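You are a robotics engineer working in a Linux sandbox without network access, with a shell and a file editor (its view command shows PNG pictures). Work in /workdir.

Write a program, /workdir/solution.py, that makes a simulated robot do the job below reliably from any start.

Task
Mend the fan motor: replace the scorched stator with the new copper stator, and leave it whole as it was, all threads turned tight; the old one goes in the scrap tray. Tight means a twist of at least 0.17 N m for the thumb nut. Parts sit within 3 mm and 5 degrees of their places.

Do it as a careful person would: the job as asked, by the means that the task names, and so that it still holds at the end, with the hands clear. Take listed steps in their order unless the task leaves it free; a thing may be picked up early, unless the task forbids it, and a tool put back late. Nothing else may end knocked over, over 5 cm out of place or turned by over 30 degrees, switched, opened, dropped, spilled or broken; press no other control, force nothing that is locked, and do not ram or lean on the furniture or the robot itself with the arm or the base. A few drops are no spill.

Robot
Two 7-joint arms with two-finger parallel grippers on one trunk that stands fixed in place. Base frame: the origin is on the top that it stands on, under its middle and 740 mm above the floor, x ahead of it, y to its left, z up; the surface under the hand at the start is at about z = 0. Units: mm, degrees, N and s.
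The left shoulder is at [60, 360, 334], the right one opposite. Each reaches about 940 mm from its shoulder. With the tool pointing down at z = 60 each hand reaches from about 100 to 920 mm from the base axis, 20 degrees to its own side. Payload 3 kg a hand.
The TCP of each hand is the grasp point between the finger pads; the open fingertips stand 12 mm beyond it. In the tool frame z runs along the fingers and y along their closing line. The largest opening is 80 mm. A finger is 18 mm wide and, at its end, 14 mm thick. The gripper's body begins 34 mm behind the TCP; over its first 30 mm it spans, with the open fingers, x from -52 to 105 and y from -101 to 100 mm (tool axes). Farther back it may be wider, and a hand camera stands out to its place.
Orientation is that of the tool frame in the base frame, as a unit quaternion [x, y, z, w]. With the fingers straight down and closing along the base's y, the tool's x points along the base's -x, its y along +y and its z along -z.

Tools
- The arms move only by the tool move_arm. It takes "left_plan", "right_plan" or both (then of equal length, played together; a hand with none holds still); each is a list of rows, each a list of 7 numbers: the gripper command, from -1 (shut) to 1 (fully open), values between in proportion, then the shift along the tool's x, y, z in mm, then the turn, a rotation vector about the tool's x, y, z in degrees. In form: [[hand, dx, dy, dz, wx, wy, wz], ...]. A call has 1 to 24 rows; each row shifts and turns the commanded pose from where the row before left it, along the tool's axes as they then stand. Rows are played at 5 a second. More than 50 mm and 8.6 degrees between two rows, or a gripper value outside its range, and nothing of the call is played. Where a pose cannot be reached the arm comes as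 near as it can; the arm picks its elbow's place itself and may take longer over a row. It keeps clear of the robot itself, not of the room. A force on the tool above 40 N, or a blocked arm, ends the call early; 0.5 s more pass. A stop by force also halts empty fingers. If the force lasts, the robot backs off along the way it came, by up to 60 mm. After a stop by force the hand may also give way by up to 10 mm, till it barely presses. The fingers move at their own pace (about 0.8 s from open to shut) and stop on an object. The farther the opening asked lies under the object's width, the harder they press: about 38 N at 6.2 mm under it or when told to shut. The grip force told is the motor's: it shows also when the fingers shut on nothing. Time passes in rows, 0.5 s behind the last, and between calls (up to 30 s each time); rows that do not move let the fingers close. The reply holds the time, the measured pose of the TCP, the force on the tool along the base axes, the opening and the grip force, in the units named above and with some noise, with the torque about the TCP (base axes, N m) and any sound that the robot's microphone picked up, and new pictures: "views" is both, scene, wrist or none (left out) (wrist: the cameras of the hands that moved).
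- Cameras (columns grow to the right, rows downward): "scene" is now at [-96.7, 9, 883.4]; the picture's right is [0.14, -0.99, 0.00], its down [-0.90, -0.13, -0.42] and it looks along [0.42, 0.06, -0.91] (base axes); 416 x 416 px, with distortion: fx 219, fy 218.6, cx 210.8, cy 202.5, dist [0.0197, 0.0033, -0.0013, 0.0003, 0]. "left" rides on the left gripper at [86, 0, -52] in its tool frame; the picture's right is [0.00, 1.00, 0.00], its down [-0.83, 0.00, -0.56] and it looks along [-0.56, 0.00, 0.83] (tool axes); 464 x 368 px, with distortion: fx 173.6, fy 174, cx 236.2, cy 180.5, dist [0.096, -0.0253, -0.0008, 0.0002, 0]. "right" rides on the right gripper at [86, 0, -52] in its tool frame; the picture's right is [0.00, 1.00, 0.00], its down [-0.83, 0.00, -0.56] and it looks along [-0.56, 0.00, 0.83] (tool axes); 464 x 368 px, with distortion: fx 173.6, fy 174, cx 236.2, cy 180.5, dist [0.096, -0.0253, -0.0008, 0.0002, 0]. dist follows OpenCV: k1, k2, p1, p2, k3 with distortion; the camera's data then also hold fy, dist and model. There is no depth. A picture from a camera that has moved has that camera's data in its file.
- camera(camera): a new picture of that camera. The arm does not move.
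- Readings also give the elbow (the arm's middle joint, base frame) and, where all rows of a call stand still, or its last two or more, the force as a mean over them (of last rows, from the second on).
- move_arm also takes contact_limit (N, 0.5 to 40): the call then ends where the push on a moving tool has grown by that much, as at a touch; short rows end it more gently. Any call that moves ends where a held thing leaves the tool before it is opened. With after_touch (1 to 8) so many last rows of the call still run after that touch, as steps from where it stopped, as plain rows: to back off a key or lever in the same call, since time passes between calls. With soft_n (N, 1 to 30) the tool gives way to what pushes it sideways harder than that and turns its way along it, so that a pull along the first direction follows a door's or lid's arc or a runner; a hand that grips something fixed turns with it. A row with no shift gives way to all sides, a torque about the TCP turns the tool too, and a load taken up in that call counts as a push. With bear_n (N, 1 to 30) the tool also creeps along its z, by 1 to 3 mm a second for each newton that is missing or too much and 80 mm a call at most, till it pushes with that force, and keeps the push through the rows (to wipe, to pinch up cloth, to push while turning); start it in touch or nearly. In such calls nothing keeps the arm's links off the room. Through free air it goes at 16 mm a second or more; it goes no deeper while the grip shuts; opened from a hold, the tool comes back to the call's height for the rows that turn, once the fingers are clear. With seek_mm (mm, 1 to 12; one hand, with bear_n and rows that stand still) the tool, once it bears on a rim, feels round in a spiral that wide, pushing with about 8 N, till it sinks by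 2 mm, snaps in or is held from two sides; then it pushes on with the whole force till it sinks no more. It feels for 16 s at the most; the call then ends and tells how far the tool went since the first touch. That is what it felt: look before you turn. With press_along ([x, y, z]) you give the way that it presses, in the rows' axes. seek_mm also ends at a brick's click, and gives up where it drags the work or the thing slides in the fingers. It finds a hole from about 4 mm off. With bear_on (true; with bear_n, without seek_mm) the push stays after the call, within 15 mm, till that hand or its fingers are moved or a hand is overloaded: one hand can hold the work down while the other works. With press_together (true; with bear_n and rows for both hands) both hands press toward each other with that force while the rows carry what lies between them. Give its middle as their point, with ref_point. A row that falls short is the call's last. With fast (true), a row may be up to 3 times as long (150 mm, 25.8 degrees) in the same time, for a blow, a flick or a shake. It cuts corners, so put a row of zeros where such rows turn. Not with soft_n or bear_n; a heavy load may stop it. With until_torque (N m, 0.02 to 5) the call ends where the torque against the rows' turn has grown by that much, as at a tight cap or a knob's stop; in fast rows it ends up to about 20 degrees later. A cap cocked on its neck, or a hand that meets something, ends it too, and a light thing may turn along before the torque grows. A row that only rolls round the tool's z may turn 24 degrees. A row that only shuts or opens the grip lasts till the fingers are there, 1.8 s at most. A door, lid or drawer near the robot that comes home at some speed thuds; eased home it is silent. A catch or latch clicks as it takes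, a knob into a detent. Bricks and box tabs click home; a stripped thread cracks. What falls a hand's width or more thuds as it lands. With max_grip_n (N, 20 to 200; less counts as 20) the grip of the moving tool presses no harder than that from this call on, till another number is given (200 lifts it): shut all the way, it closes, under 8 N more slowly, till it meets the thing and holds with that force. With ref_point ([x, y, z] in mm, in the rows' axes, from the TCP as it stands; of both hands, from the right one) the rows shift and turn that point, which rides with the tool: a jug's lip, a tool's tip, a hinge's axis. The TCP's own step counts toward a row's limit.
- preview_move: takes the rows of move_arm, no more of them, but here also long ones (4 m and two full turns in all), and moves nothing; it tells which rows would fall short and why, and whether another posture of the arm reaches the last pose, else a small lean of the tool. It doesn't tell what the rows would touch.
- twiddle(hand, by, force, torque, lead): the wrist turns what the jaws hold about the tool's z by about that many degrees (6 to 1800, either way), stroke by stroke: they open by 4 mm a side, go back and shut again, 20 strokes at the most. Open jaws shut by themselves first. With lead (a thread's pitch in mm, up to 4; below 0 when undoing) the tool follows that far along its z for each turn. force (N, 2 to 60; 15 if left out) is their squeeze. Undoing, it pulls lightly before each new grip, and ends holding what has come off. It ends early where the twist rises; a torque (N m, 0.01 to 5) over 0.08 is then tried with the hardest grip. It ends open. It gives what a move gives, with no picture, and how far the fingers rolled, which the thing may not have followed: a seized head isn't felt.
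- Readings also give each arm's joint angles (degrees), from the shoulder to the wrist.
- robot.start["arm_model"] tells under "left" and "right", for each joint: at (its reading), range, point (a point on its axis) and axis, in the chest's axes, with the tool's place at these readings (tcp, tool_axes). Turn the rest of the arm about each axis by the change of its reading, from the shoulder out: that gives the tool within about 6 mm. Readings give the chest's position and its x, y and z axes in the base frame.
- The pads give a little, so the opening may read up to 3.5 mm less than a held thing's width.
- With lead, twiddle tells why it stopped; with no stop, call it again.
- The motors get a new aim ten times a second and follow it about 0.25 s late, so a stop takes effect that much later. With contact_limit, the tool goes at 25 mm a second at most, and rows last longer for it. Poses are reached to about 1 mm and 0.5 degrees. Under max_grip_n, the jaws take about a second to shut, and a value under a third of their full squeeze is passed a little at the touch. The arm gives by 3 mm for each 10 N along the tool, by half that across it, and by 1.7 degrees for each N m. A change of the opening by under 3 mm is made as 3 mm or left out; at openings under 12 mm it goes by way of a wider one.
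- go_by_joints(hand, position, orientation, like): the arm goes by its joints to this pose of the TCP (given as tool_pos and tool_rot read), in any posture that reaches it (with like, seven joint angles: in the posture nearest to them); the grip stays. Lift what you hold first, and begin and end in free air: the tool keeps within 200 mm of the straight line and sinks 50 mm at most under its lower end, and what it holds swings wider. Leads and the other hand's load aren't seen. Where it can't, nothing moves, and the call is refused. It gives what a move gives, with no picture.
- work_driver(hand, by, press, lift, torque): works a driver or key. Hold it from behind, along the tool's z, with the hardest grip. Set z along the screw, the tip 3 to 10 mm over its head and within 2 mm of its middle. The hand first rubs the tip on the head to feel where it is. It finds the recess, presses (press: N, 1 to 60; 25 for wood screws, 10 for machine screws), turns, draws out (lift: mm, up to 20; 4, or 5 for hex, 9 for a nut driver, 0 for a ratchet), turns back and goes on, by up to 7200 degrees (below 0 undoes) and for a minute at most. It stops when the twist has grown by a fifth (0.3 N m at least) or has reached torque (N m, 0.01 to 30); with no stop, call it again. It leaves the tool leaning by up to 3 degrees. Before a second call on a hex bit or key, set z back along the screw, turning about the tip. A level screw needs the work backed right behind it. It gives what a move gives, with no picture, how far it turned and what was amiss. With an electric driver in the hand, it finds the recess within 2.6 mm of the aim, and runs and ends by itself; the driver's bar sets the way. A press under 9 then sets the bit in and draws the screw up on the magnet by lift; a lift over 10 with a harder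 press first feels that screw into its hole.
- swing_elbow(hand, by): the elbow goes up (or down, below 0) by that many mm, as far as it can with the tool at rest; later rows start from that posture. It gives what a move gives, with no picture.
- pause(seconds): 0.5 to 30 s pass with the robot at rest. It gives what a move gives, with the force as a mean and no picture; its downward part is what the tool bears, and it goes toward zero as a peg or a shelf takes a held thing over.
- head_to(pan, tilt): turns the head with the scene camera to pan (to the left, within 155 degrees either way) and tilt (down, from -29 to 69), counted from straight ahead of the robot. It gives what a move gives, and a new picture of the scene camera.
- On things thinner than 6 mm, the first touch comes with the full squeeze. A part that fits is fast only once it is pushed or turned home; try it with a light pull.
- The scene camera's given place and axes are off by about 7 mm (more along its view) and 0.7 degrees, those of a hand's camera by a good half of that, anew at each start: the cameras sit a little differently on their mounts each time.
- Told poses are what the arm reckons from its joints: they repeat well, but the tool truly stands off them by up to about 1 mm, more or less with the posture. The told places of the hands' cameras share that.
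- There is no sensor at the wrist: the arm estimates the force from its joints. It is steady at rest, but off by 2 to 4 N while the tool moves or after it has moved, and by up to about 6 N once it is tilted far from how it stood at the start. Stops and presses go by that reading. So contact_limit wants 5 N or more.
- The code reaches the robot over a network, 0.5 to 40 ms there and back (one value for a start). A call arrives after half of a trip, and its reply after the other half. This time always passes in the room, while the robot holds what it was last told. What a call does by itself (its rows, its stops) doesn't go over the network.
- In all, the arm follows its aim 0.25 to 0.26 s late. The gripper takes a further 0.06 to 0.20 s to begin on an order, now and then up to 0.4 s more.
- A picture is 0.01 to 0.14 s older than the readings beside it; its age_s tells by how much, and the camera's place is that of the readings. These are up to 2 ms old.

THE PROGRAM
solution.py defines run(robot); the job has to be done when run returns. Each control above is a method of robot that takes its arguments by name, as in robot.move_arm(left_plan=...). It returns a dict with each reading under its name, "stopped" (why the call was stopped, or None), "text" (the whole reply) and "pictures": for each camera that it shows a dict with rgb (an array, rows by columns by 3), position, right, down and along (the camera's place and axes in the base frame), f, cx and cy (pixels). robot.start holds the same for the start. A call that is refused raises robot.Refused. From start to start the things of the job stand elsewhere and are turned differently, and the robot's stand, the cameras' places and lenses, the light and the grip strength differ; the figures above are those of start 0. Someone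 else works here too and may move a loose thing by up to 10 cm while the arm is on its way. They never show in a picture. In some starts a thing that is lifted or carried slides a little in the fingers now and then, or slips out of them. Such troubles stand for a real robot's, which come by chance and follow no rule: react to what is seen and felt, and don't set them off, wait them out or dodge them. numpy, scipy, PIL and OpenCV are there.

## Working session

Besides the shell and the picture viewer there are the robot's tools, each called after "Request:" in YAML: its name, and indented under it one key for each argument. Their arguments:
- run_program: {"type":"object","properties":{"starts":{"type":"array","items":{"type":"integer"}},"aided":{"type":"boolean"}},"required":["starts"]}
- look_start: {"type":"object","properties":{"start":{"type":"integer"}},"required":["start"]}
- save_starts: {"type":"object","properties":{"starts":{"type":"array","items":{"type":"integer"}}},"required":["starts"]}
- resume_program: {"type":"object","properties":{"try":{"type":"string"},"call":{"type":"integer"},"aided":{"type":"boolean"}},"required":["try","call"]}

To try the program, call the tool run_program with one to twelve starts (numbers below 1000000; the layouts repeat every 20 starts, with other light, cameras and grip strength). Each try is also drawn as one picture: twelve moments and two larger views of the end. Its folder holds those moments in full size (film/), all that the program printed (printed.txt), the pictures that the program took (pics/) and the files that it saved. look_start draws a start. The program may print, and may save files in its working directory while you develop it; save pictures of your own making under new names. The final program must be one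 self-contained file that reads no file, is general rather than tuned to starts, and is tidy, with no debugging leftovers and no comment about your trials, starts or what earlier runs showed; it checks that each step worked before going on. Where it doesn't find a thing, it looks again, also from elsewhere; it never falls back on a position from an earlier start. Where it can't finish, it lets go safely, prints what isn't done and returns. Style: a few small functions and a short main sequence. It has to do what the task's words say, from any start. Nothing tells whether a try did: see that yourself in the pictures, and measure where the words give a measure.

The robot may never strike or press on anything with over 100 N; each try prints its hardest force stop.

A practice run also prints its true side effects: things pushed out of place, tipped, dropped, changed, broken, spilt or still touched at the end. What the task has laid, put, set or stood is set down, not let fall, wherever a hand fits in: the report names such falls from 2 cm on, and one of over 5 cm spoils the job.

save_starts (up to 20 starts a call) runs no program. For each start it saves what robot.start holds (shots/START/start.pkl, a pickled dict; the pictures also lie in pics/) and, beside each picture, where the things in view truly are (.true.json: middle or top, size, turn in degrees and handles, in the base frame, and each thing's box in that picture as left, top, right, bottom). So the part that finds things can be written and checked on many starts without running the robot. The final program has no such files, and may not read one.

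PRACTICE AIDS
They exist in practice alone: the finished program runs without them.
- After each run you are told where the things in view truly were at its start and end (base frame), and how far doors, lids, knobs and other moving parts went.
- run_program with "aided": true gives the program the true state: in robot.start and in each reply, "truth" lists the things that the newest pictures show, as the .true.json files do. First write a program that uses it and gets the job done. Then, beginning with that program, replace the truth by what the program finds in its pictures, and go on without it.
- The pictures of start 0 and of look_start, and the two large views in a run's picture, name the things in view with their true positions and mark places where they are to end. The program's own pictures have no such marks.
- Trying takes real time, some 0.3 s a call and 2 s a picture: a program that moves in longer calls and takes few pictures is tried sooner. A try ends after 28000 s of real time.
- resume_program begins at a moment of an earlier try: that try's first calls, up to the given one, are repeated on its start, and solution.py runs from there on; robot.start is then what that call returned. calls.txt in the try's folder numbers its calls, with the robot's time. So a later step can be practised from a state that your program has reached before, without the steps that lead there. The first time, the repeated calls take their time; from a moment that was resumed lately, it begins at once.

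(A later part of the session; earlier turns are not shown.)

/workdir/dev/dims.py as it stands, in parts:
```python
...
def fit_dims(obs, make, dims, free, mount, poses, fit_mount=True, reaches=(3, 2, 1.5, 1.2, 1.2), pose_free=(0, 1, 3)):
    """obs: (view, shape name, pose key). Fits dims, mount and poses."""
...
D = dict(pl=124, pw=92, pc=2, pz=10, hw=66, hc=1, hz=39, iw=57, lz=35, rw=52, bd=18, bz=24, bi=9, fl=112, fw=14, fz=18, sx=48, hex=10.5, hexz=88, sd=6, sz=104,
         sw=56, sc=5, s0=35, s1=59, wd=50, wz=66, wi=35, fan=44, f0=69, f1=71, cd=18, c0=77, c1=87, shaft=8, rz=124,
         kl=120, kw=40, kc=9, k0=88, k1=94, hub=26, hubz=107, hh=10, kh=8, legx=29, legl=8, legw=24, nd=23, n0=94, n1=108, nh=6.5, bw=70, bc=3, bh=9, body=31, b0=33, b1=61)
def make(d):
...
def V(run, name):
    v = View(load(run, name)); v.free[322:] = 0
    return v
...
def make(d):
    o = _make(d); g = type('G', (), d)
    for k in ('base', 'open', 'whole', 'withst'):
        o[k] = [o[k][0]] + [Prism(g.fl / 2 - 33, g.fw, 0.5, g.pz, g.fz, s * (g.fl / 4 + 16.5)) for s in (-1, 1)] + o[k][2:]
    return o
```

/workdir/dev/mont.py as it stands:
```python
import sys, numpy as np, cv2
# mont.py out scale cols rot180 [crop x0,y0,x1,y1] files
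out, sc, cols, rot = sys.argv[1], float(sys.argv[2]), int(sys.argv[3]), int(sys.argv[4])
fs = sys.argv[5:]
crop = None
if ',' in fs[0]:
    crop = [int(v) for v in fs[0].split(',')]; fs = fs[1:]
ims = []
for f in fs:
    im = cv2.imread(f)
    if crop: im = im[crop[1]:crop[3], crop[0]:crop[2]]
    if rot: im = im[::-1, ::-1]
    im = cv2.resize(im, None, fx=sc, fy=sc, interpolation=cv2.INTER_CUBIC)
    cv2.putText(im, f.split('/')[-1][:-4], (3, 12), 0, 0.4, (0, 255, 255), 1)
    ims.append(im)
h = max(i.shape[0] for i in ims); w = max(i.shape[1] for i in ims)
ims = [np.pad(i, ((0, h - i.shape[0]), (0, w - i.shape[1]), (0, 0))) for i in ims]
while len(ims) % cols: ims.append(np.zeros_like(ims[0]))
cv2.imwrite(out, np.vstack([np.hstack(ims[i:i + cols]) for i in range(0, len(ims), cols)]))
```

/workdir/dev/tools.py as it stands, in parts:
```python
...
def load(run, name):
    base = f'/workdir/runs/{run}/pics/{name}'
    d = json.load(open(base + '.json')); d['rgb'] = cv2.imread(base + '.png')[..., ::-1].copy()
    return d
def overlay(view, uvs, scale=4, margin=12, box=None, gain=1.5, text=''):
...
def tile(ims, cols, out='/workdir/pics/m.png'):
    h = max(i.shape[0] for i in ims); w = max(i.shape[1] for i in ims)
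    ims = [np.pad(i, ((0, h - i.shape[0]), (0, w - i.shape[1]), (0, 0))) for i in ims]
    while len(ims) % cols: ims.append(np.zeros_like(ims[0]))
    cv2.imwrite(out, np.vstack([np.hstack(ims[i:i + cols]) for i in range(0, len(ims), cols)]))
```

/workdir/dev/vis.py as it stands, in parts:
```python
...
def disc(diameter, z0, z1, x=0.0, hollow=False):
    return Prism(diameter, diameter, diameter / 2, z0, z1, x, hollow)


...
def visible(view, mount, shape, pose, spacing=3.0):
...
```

View /workdir/pics/m.png

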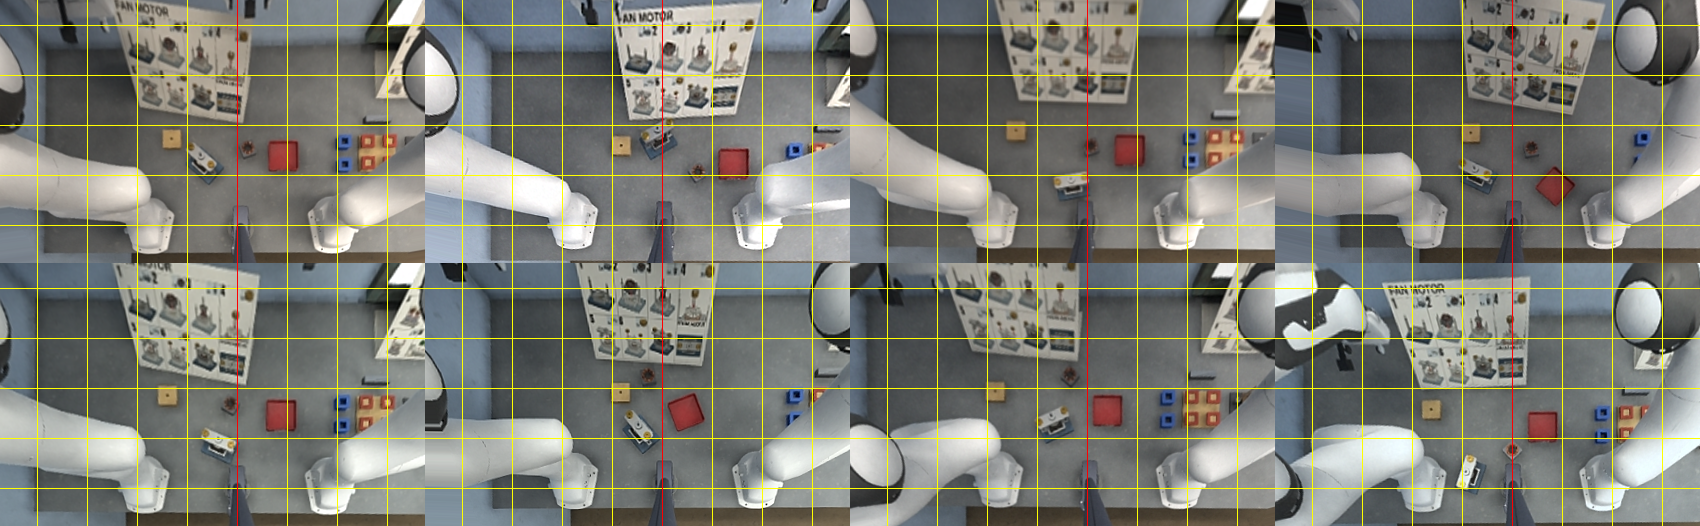

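Request:
run_program:
  starts: [0]
  aided: true

```text
start 0: the program ran to its end; ended at 42 s after 44 calls; force stops 0; side effects: none; picture: runs/017_start0/film.png
truly, at the start (base frame, mm): motor base middle [255.0, 141.0, 52.0], turned -132.0 degrees; copper stator middle [314.0, -30.0, 20.0], turned 19.0 degrees; bearing bracket middle [255.0, 141.0, 82.0], turned -132.0 degrees; thumb nut middle [287.0, 176.0, 101.0], turned -132.0 degrees; thumb nut middle [223.0, 105.0, 101.0], turned -132.0 degrees; scorched stator middle [255.0, 141.0, 47.0], turned -132.0 degrees; scrap top [290.0, -170.0, 4.0], turned -90.0 degrees; fan motor leaflet middle [558.0, 180.0, 133.0], turned -100.0 degrees; rotor block middle [360.0, 270.0, 10.0], turned -90.0 degrees; scrap tray middle [290.0, -170.0, 11.0], turned -90.0 degrees
truly, at the end (base frame, mm): motor base middle [255.0, 141.0, 52.0], turned -132.0 degrees; copper stator middle [314.0, -30.0, 20.0], turned 19.0 degrees; rotor middle [255.0, 141.0, 71.0], turned -132.0 degrees; bearing bracket middle [255.0, 141.0, 82.0], turned -132.0 degrees; thumb nut middle [287.0, 176.0, 101.0], turned -132.0 degrees; thumb nut middle [223.0, 105.0, 101.0], turned -132.0 degrees; scorched stator middle [255.0, 141.0, 47.0], turned -132.0 degrees; scrap top [290.0, -170.0, 4.0], turned -90.0 degrees; scrap tray middle [290.0, -170.0, 11.0], turned -90.0 degrees; rotor block middle [360.0, 270.0, 10.0], turned -90.0 degrees; fan motor leaflet middle [558.0, 180.0, 133.0], turned -100.0 degrees
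 0.16] [-0.8, -2.1, 1.5] 15.5
[2, 2, 0] [ 0.4  0.1 -0.1] [ 0.06 -0.22 -0.2 ] [-1.1, -1.1, -0.7] 16.3
[0, 0, -20] [-0.5 -0.1  0. ] [-0.08 -0.14 -0.2 ] [-1.3, -0.2, -0.2] 17.0
[0, 0, -20] [ 0.8  0.  -0.3] [-0.12  0.44  0.38] [-1.2, -0.4, -0.7] 17.7
[0, 0, -20] [-0.5 -0.2 -0.2] [-0.08 -0.14 -0.2 ] [0.6, -0.5, 0.1] 18.5
[0, 0, 20] [-0.4 -0.4  1. ] [ 0.06 -0.22 -0.09] [0.6, -0.1, -0.2] 19.2
[0, 0, 20] [ 0.1  0.3 -0.7] [0.38 0.34 0.16] [0.5, -0.3, 0.5] 19.9
[0, 0, 20] [0.3 0.2 0.4] [-0.16 -0.28  0.16] [-1.6, -1.4, -0.7] 20.6
[-30, 0, 0] [-0.4  0.1 -0.6] [-0.25  0.05 -0.45] [1.9, -0.1, 0.0] 21.4
[-30, 0, 0] [-0.1  0.1  0.3] [0.19 0.17 0.13] [1.3, -0.3, -0.6] 22.1
[-30, 0, 0] [0.8 0.1 0.2] [0.19 0.17 0.13] [0.1, 0.5, -0.2] 22.8
[0, 40, 0] [-0.3 -0.2 -0.2] [-0.24 -0.42  0.13] [-1.6, -0.7, 1.1] 23.7
[0, 40, 0] [-0.2 -0.6 -0.1] [0.19 0.17 0.13] [-1.2, 0.0, 0.8] 24.4
[0, 40, 0] [ 0.7  0.5 -0.3] [-0.17  0.19 -0.45] [-0.9, -0.1, 0.6] 25.1
still [ 0.7  0.5 -0.2] [-0.14  0.08 -0.45] [-0.9, -0.1, 0.6] 25.8
still [ 0.7  0.5 -0.3] [-0.14  0.08 -0.45] [-0.9, 0.0, 0.6] 26.6
still [ 0.7  0.5 -0.3] [-0.14  0.08 -0.45] [-0.8, -0.1, 0.6] 27.3
0.3 [ 0.7  0.5 -0.3] [-0.14  0.08 -0.45] [-0.8, 0.0, 0.6] 28.0
0.3 [-0.4  0.2 -0.3] [-0.14  0.08 -0.45] [-0.1, -0.1, 0.3] 28.7
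0.3 [-0.4  0.2 -0.3] [-0.17  0.19 -0.45] [-0.2, 0.0, 0.4] 29.4
0.3 [-0.4  0.2 -0.3] [-0.17  0.19 -0.45] [-0.2, 0.0, 0.3] 30.2
0.3 [-1.3 -1.  -0.4] [-0.14  0.08 -0.45] [-0.9, 0.0, -0.1] 30.9
0.3 [-1.2 -1.  -0.5] [-0.17  0.19 -0.45] [-1.0, 0.0, -0.2] 31.6
back [-0.6  0.3  0.7] [-0.16 -0.28  0.13] [-0.4, 1.0, -1.2] 32.3
slow [-0.3  0.6 -1.3] [0.19 0.17 0.13] [-1.1, -1.7, 1.0] 37.0
slow [-0.2  0.4  1.1] [0.19 0.17 0.13] [-0.9, 1.0, 1.4] 41.6
time_s: 41.6
left_tool_pos: [542.2, 426.8, 282.0]
left_tool_rot: [0.001, 1.0, 0.0, 0.0]
left_contact_force: [-0.5, 0.3, 0.0]
left_wrist_torque: [0.09, -0.15, -0.16]
left_opening: 80.0
left_grip_force: 0.1
left_joint angles: [-7.8, -6.9, -0.1, 134.4, 0.0, 52.5, -7.9]
left_elbow: [104.0, 365.9, 658.0]
right_tool_pos: [221.3, 41.9, 141.1]
right_tool_rot: [-0.26, 0.966, 0.002, -0.001]
right_contact_force: [-0.9, 1.0, 1.4]
right_wrist_torque: [-0.12, -0.09, -0.02]
right_opening: 80.0
right_grip_force: 0.0
right_joint angles: [45.2, 1.6, 22.7, 150.3, -0.7, 28.0, 38.4]
right_elbow: [97.1, -277.0, 648.0]
right joints allow a turn about the tool's z of: [80.0, -240.0]
chest position: [-0.0, 0.1, 334.0]
chest axes: [[1.0, 0.0, 0.0], [0.0, 1.0, 0.0], [0.0, 0.0, 1.0]]
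head pan, tilt: [8.1, 65.1]
```

```bash
cd /workdir && head -22 runs/017_start0/printed.txt; grep -h "joints allow" -r runs/*/printed.txt | head -3; python3 - <<'EOF'
import pickle
st=pickle.load(open('/workdir/shots/0/start.pkl','rb'))
print(st['text'][-900:]); print(st['arm_model']['right'])
EOF
```

```text
first [-0.5 -0.9 -0.1] [-0.17  0.19  0.27] [-0.5, -1.1, 0.5] 3.2
again [ 0.5  0.3 -0.2] [-0.09  0.33  0.02] [-0.7, -1.5, 0.4] 3.9
again [ 0.4  0.3 -0.1] [-0.05 -0.25  0.02] [-1.3, -1.1, 1.0] 4.6
again [-0.6  0.2 -0.1] [-0.05 -0.25  0.02] [-0.1, -0.7, 1.3] 5.4
[0.5, 0, 0] [ 0.3 -0.7  1.1] [-0.09  0.33 -0.09] [-0.8, -0.8, 0.8] 6.1
[0.5, 0, 0] [-0.1  0.4 -0.6] [ 0.5  -0.1   0.02] [0.3, -1.1, 3.2] 6.8
[0.5, 0, 0] [ 0.  -0.4 -0.2] [ 0.06 -0.22  0.02] [-0.3, -0.8, 0.7] 7.5
[0, 0.5, 0] [-0.3  0.3 -0.2] [-0.09  0.33  0.02] [-1.4, -1.0, -0.1] 8.2
[0, 0.5, 0] [ 0.5 -0.3  0.3] [ 0.06 -0.22  0.02] [-0.8, -0.8, -0.3] 9.0
[0, 0.5, 0] [-0.5  0.3  0.4] [ 0.06 -0.22  0.02] [-0.3, -0.5, 0.0] 9.7
[-1, 0, 0] [ 0.6  0.5 -0.7] [-0.09  0.33 -0.57] [-1.4, 0.1, 0.0] 10.4
[-1, 0, 0] [-0.2 -0.4 -0.1] [-0.05 -0.25  0.38] [0.5, 0.5, -0.9] 11.1
[-1, 0, 0] [-0.3 -0.5  0.2] [-0.09  0.33 -0.2 ] [0.4, -0.4, -1.6] 11.9
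[0, -1, 0] [-0.3  0.5  0.1] [ 0.06 -0.22 -0.09] [0.3, 0.9, -1.5] 12.6
[0, -1, 0] [ 0.3 -0.4  0.1] [-0.06  0.22  0.27] [-1.3, -0.1, -0.8] 13.3
[0, -1, 0] [-0.3  0.6  0.1] [-0.03  0.11  0.27] [-0.2, -0.8, 0.4] 14.0
[2, 2, 0] [0.6 0.  0.1] [-0.02 -0.36 -0.34] [-0.5, -0.8, 2.0] 14.8
[2, 2, 0] [-0.4 -0.2  0.1] [-0.06  0.22  0.16] [-0.8, -2.1, 1.5] 15.5
[2, 2, 0] [ 0.4  0.1 -0.1] [ 0.06 -0.22 -0.2 ] [-1.1, -1.1, -0.7] 16.3
[0, 0, -20] [-0.5 -0.1  0. ] [-0.08 -0.14 -0.2 ] [-1.3, -0.2, -0.2] 17.0
[0, 0, -20] [ 0.8  0.  -0.3] [-0.12  0.44  0.38] [-1.2, -0.4, -0.7] 17.7
[0, 0, -20] [-0.5 -0.2 -0.2] [-0.08 -0.14 -0.2 ] [0.6, -0.5, 0.1] 18.5
left joints allow a turn about the tool's z of: [140.0, -210.0]
8.2 [330.7, 214.1, 297.4] F [1.8, 0.6, 0.8] T [0.13, -0.08, -0.08] open 80.0 0.0 q [31.6, -52.2, -28.2, 173.6, 36.3, 49.8, -101.4] | None ["left joints allow a turn about the tool's z of: [110.0, -240.0]"]
23.9 [223.4, 105.3, 109.8] F [-1.9, -0.2, 0.7] T [-0.1, -0.29, -0.06] open 40.3 0.1 q [53.8, 14.5, 15.8, 138.8, -8.8, 27.4, 29.2] | None ["right joints allow a turn about the tool's z of: [100.0, -270.0]"]
time_s: 0.0
left_tool_pos: [542.2, 426.8, 282.0]
left_tool_rot: [0.001, 1.0, 0.0, 0.0]
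left_contact_force: [0.0, 0.0, 0.0]
left_wrist_torque: [0.0, 0.0, 0.0]
left_opening: 80.0
left_grip_force: 0.0
left_joint angles: [-7.8, -6.9, -0.1, 134.4, 0.0, 52.5, -7.9]
left_elbow: [104.0, 365.9, 658.0]
right_tool_pos: [543.8, -20.1, 332.7]
right_tool_rot: [0.0, 1.0, 0.001, 0.001]
right_contact_force: [0.0, 0.0, 0.0]
right_wrist_torque: [0.0, 0.0, 0.0]
right_opening: 80.0
right_grip_force: 0.1
right_joint angles: [30.4, 7.4, 4.9, 109.1, -0.7, 63.4, 35.7]
right_elbow: [162.0, -292.0, 636.9]
chest position: [-0.0, 0.1, 334.0]
chest axes: [[1.0, 0.0, 0.0], [0.0, 1.0, 0.0], [0.0, 0.0, 1.0]]
head pan, tilt: [8.1, 65.1]
{'at': [30.42, 7.4, 4.9, 109.1, -0.74, 63.38, 35.65], 'range': [[-164.0, 164.0], [-99.0, 99.0], [-164.0, 164.0], [6.0, 174.0], [-164.0, 164.0], [-33.0, 179.0], [-209.0, 119.0]], 'point': [[60.0, -360.0, 0.0], [60.0, -360.0, 0.0], [95.1, -339.4, 313.4], [161.8, -292.0, 302.8], [471.9, -71.4, 205.5], [471.9, -71.4, 205.5], [543.7, -20.1, 98.7]], 'axis': [[0.0, 0.0, 1.0], [-0.5063, 0.8624, 0.0], [0.1111, 0.0652, 0.9917], [-0.5775, 0.8163, 0.011], [0.7279, 0.521, -0.4457], [-0.5823, 0.813, -0.0006], [0.0025, 0.001, -1.0]], 'slides': [False, False, False, False, False, False, False], 'tcp': [543.9, -19.9, -1.3], 'tool_axes': [[-1.0, 0.0008, -0.0025], [0.0008, 1.0, 0.001], [0.0025, 0.001, -1.0]]}
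```

```bash
cd /workdir && cat dev/e3.py; for r in 003 004; do echo "== $r"; cut -c1-520 runs/${r}_start0/printed.txt | tail -9; done; echo; cut -c1-200 runs/010_start0/printed.txt | tail -22; ls runs/010_start0
```

```text
import time
def run(robot):
    L = Arm(robot, 'left'); A = Arm(robot, 'right')
    for k in range(8):
        t = time.time()
        rep = robot.twiddle(hand='right', by=-720, force=15, torque=0.6, lead=-1.0); A.sync(rep); short(rep, 'right')
        print('real', time.time() - t)
        truth(robot, 'right', ['nut', 'base'])
        if rep['right_opening'] < 27: break
    A.g = -1
    rep = A.go(A.p + [0, 0, 20], step=5, views='wrist'); short(rep, 'right')
    truth(robot, 'right', ['nut', 'base'])
    tgt = A.p + [30, -30, 30]; R = down(0)
    for k in range(5):
        rep = A.go(tgt, R); print(np.round(A.p - tgt, 2), np.round((R.inv() * A.R).as_rotvec(degrees=True), 2))
    for d in (0.3, 0.3, 0.3, -0.3, -0.3, -0.3, 1, 1, -1, -1, 0, 0):
        p = A.p.copy()
        rep = robot.move_arm(right_plan=[[-1, d, d, d, 0, 0, 0]]); A.sync(rep); print(d, np.round(A.R.inv().apply(A.p - p), 2), rep['right_contact_force'])
== 003
8.2 [330.7, 214.1, 297.4] F [1.8, 0.6, 0.8] T [0.13, -0.08, -0.08] open 80.0 0.0 q [31.6, -52.2, -28.2, 173.6, 36.3, 49.8, -101.4] | None ["left joints allow a turn about the tool's z of: [110.0, -240.0]"]
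23.9 [223.4, 105.3, 109.8] F [-1.9, -0.2, 0.7] T [-0.1, -0.29, -0.06] open 40.3 0.1 q [53.8, 14.5, 15.8, 138.8, -8.8, 27.4, 29.2] | None ["right joints allow a turn about the tool's z of: [100.0, -270.0]"]
24.6 [222.6, 105.1, 108.6] F [-0.6, -0.1, 0.6] T [-0.11, -0.13, -0.06] open 40.3 0.0 q [53.9, 14.7, 15.8, 138.9, -9.0, 27.1, 29.4] | None ["right joints allow a turn about the tool's z of: [100.0, -270.0]"]
78.0 [222.5, 102.2, 109.6] F [-0.2, 0.8, -0.1] T [-0.14, -0.27, -0.04] open 36.3 0.0 q [13.3, 24.6, 53.7, 137.2, -37.0, 33.7, -132.4] | None ['fingers rolled: -720.0', 'strokes: 5']
[('motor base', [254.0, 139.0, 52.0], -132.0), ('copper stator', [314.0, -30.0, 20.0], 19.0), ('rotor', [254.0, 139.0, 71.0], -132.0), ('bearing bracket', [254.0, 139.0, 83.0], -132.0), ('thumb nut', [286.0, 175.0, 101.0], -132.0), ('thumb nut', [222.0, 103.0, 103.0], -132.0), ('scorched stator', [254.0, 139.0, 47.0], -132.0), ('rotor block', [360.0, 270.0, 10.0], -90.0), ('scrap tray', [290.0, -170.0, 11.0], -90.0), ('fan motor leaflet', [558.0, 180.0, 133.0], -100.0)]
== 004
-0.3 [-0.85 -0.76 -1.2 ] [1.0, -0.6, -0.2]
-0.3 [0.05 0.08 0.1 ] [1.1, -0.7, -0.1]
-0.3 [-0.19 -0.11  0.  ] [-0.1, -1.6, -0.8]
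1 [0.85 0.76 0.9 ] [0.2, -1.6, 0.1]
1 [0.69 0.87 1.3 ] [-0.6, -1.5, 0.4]
-1 [-0.69 -0.87 -1.2 ] [0.0, -0.3, 0.4]
-1 [-0.76 -1.17 -1.2 ] [0.8, -0.6, -1.0]
0 [-0.08  0.05  0.2 ] [0.8, -0.6, -1.1]
0 [ 0.08 -0.05 -0.1 ] [0.8, -0.7, -1.0]

rotor 485.8 [358.1, 269.5, 94.3] yaw 90.2 F [-0.1, 0.1, -0.1] Tz 0.06 o 7.7 37.9 q [62, 42, 3, 91, -3, 46, -23] | 
   truth [('motor base', [255.0, 140.0, 52.0], [124.0, 92.0, 104.0], -131.0, 0), ('rotor', [254.0, 140.0, 175.0], [44.0, 44.0, 106.0], -132.0, 0), ('rotor block', [358.0, 270.0, 10.0], [70.0, 70.0, 20
rotor in 495.3 [254.9, 140.3, 109.8] yaw 138.8 F [0.6, -0.9, -0.5] Tz 0.01 o 7.7 38.4 q [57, 19, 10, 130, -7, 30, -64] | ["stopped in row 2 (right hand): the force on the tool changed by as much as wa
   truth [('motor base', [255.0, 140.0, 52.0], [124.0, 92.0, 104.0], -131.0, 0), ('rotor', [255.0, 140.0, 71.0], [44.0, 44.0, 106.0], -132.0, 1), ('rotor block', [358.0, 270.0, 10.0], [70.0, 70.0, 20.
bracket 506.3 [369.8, 44.3, 35.9] yaw 0.1 F [-0.1, 0.0, -0.7] Tz 0.02 o 39.8 38.0 q [57, 27, -3, 133, 5, 19, 48] | 
   truth [('motor base', [255.0, 140.0, 52.0], [124.0, 92.0, 104.0], -131.0, 0), ('rotor', [255.0, 140.0, 71.0], [44.0, 44.0, 106.0], -132.0, 0), ('bearing bracket', [255.0, 141.0, 125.0], [120.0, 40.
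bracket on 514.8 [255.1, 140.3, 97.7] yaw 49.0 F [0.1, 0.3, 0.7] Tz 0.08 o 39.8 38.8 q [65, 20, 3, 129, -2, 29, 21] | ["stopped in row 2 (right hand): the force on the tool changed by as much as was a
   truth [('motor base', [255.0, 140.0, 52.0], [124.0, 92.0, 104.0], -131.0, 0), ('rotor', [255.0, 140.0, 71.0], [44.0, 44.0, 106.0], -132.0, 0), ('bearing bracket', [255.0, 141.0, 83.0], [120.0, 40.0
nut 524.0 [199.5, -10.2, 14.5] yaw 89.8 F [0.2, -1.0, -0.7] Tz 0.05 o 21.7 38.2 q [65, 20, 1, 156, -4, 2, -18] | 
nut on 532.4 [224.2, 103.6, 114.7] yaw 229.0 F [-0.5, 0.7, 1.2] Tz 0.04 o 21.7 37.7 q [66, 13, 4, 139, -2, 27, -157] | ["stopped in row 1 (right hand): the force on the tool changed by as much as was 
   truth [('motor base', [255.0, 140.0, 52.0], [124.0, 92.0, 104.0], -131.0, 0), ('bearing bracket', [255.0, 141.0, 83.0], [120.0, 40.0, 49.0], -131.0, 0), ('thumb nut', [200.0, -55.0, 7.0], [24.0, 24
turned 535.9 [223.6, 103.4, 114.0] yaw -11.1 F [-1.9, -2.0, 4.1] Tz 0.0 o 21.7 38.3 q [94, 14, -22, 139, 11, 28, 73] | 
   truth [('thumb nut', [200.0, -55.0, 7.0], [24.0, 24.0, 14.0], -157.0, 0), ('thumb nut', [223.0, 104.0, 107.0], [24.0, 24.0, 14.0], 147.0, 0)]
shut 541.0 [223.2, 102.6, 113.3] yaw 228.7 F [1.1, -1.8, 0.0] Tz -0.1 o 23.0 38.0 q [56, 13, 13, 139, -6, 27, -153] | 
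turned 544.4 [224.7, 103.2, 112.6] yaw -11.7 F [0.1, -2.1, 5.3] Tz 0.02 o 22.9 38.3 q [87, 13, -15, 139, 7, 27, 76] | 
   truth [('thumb nut', [200.0, -55.0, 7.0], [24.0, 24.0, 14.0], -157.0, 0), ('thumb nut', [223.0, 104.0, 106.0], [24.0, 24.0, 14.0], -93.0, 0)]
shut 550.1 [223.6, 103.1, 112.9] yaw 228.6 F [0.5, -0.3, -0.4] Tz 0.0 o 23.0 37.7 q [45, 14, 23, 139, -12, 27, -149] | 
turned 553.5 [223.7, 103.5, 112.5] yaw -11.4 F [0.9, -1.7, 3.3] Tz -0.05 o 23.0 38.2 q [78, 13, -7, 139, 3, 27, 79] | 
   truth [('thumb nut', [200.0, -55.0, 7.0], [24.0, 24.0, 14.0], -157.0, 0), ('thumb nut', [223.0, 104.0, 105.0], [24.0, 24.0, 14.0], 26.0, 0)]
shut 558.7 [223.5, 103.2, 112.8] yaw 228.7 F [0.6, 0.2, -1.2] Tz 0.01 o 21.7 37.5 q [41, 15, 27, 138, -14, 28, -147] | 
pull 559.5 [223.4, 103.0, 112.8] yaw 228.7 F [-0.2, -0.3, -1.3] Tz -0.01 o 21.7 37.8 q [41, 15, 27, 139, -14, 28, -147] | ["stopped in row 1 (right hand): the force on the tool changed by as much as w
   truth [('motor base', [255.0, 139.0, 52.0], [124.0, 92.0, 104.0], -131.0, 0), ('thumb nut', [200.0, -55.0, 7.0], [24.0, 24.0, 14.0], -157.0, 0), ('thumb nut', [223.0, 103.0, 105.0], [24.0, 24.0, 14
calls.txt
film
film.png
pics
printed.txt
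solution.py
```

```bash
cd /workdir && ls runs/008_start0/pics runs/010_start0/pics | grep png | tr '\n' ' '; python3 dev/mont.py pics/m.png 2.2 4 1 140,110,330,330 runs/008_start0/pics/{158,162,164,166,169}_right.png $(ls runs/010_start0/pics/*_right.png | tail -22 | head -11)
```

```text
149_right.png 157_right.png 158_right.png 159_right.png 160_right.png 162_right.png 164_right.png 166_right.png 167_right.png 168_right.png 169_right.png 170_right.png 172_right.png 174_right.png 175_right.png 176_right.png 177_right.png 179_right.png 184_right.png 185_right.png 186_right.png 187_right.png 188_right.png 189_right.png 190_right.png 238_right.png 242_right.png 245_right.png 247_right.png 248_right.png 250_right.png 252_right.png 256_right.png 259_right.png 262_right.png 264_right.png 265_right.png 267_right.png 272_right.png 275_right.png 279_right.png 281_right.png 284_right.png 290_right.png 296_right.png 302_right.png 
```

View /workdir/pics/m.png

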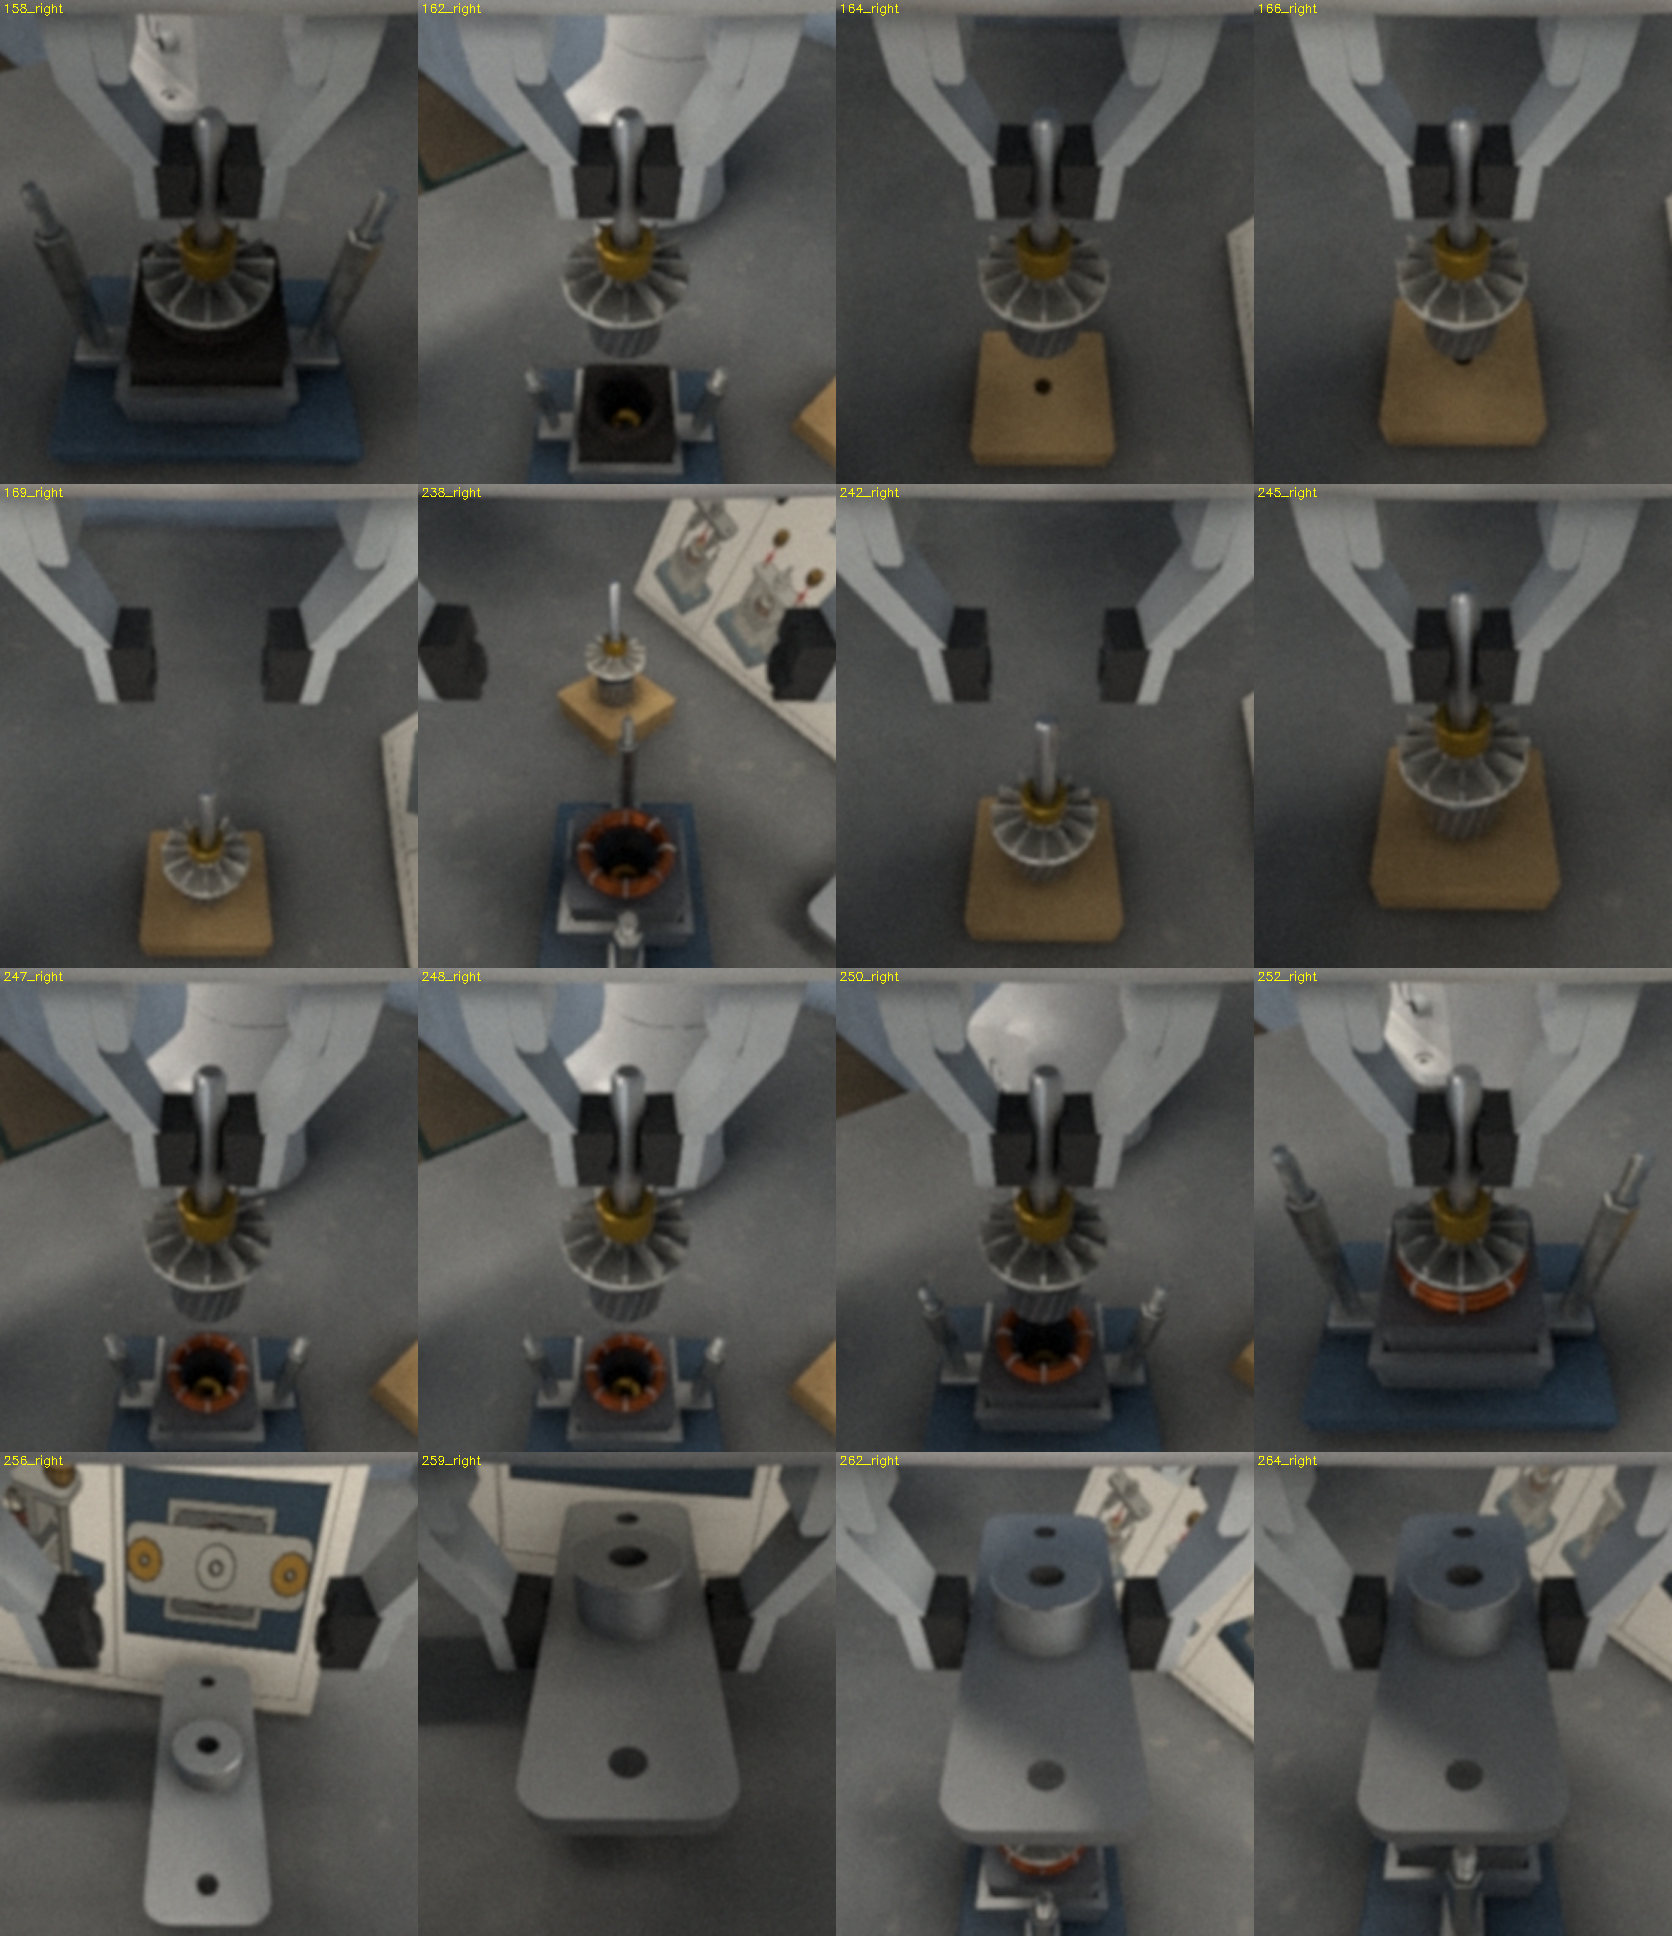

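```bash
cd /workdir && cat > dev/t4.py <<'EOF'
from dims import *
import dims as DM
D.update(sc=5.6, s1=58.7, kc=8.3, k0=88.5, k1=94.5, legw=19, b0=36, b1=60, nd=24, n0=99.3, n1=108.3, nh=6.2, neck=16, bh=9.4, f0=69, f1=70.5, c0=77, c1=87)
def mk(d):
    o = make(d); g = type('G', (), d)
    o['nut'] = [disc(g.neck, 0, g.n0 - 94), disc(g.nd, g.n0 - 94, g.n1 - 94), disc(g.nh, 0, g.n1 - 94, 0, True)]
    return o
m = np.array([1.6, -0.3, -7.1, 0, -0.3, 0.3])
obs = [(V('008_start0', '169_right'), 'parked', 'B'), (V('010_start0', '238_right'), 'parked', 'B'), (V('010_start0', '242_right'), 'parked', 'B'), (V('008_start0', '170_right'), 'parked', 'B')]
for v, _, _ in obs: v.free[228:, :] = 1 if v is obs[1][0] else 0
d, m2, P = fit_dims(obs, mk, D, ['fan', 'f0', 'f1', 'cd', 'c0', 'c1', 'body', 'b0', 'bw', 'bc', 'rz', 'shaft'], m, {'B': [358.3, 270, 0, -90, 0, 0]}, fit_mount=False)
ims = [overlay(v, [visible(v, m, mk(d)[n], P[k], 3.0)[1]], 5) for v, n, k in obs[:3]]
obs = [(V('010_start0', '267_right'), 'nut', 'N')]
import glob
for f in sorted(glob.glob('/workdir/runs/010_start0/pics/2[6-9]*_right.json')): print(f[-14:], json.load(open(f))['position'])
tile(ims, 3)
EOF
python3 dev/t4.py; python3 dev/mont.py pics/m2.png 4 4 1 186,190,286,300 runs/010_start0/pics/{272,275,279,281}_right.png; python3 -c "
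import cv2,numpy as np
a=cv2.imread('/workdir/pics/m.png');b=cv2.imread('/workdir/pics/m2.png');w=max(a.shape[1],b.shape[1])
cv2.imwrite('/workdir/pics/m.png',np.vstack([np.pad(i,((0,0),(0,w-i.shape[1]),(0,0))) for i in (a,b)]))"
```

```text
rms 0.27 mount [ 1.6 -0.3 -7.1  0.  -0.3  0.3] {'B': [359.65, 269.65, 0.0, -90.63]}
fan=44.6(0.1) f0=68.8(0.1) f1=68.8(0.1) cd=16.0(0.1) c0=77.3(0.2) c1=87.9(0.2) body=30.4(0.1) b0=37.1(0.2) bw=70.4(0.1) bc=3.8(0.2) rz=123.5(0.2) shaft=6.2(0.1)
262_right.json [198.6, 75.5, 232.2]
264_right.json [198.0, 75.4, 192.7]
265_right.json [198.0, 75.4, 192.6]
267_right.json [197.9, 75.3, 150.1]
272_right.json [199.1, -96.1, 122.8]
275_right.json [198.8, -96.6, 66.0]
279_right.json [279.7, 168.6, 178.0]
281_right.json [280.2, 169.0, 166.9]
284_right.json [138.4, 120.3, 166.2]
290_right.json [139.3, 121.0, 164.2]
296_right.json [138.6, 120.5, 164.0]
```

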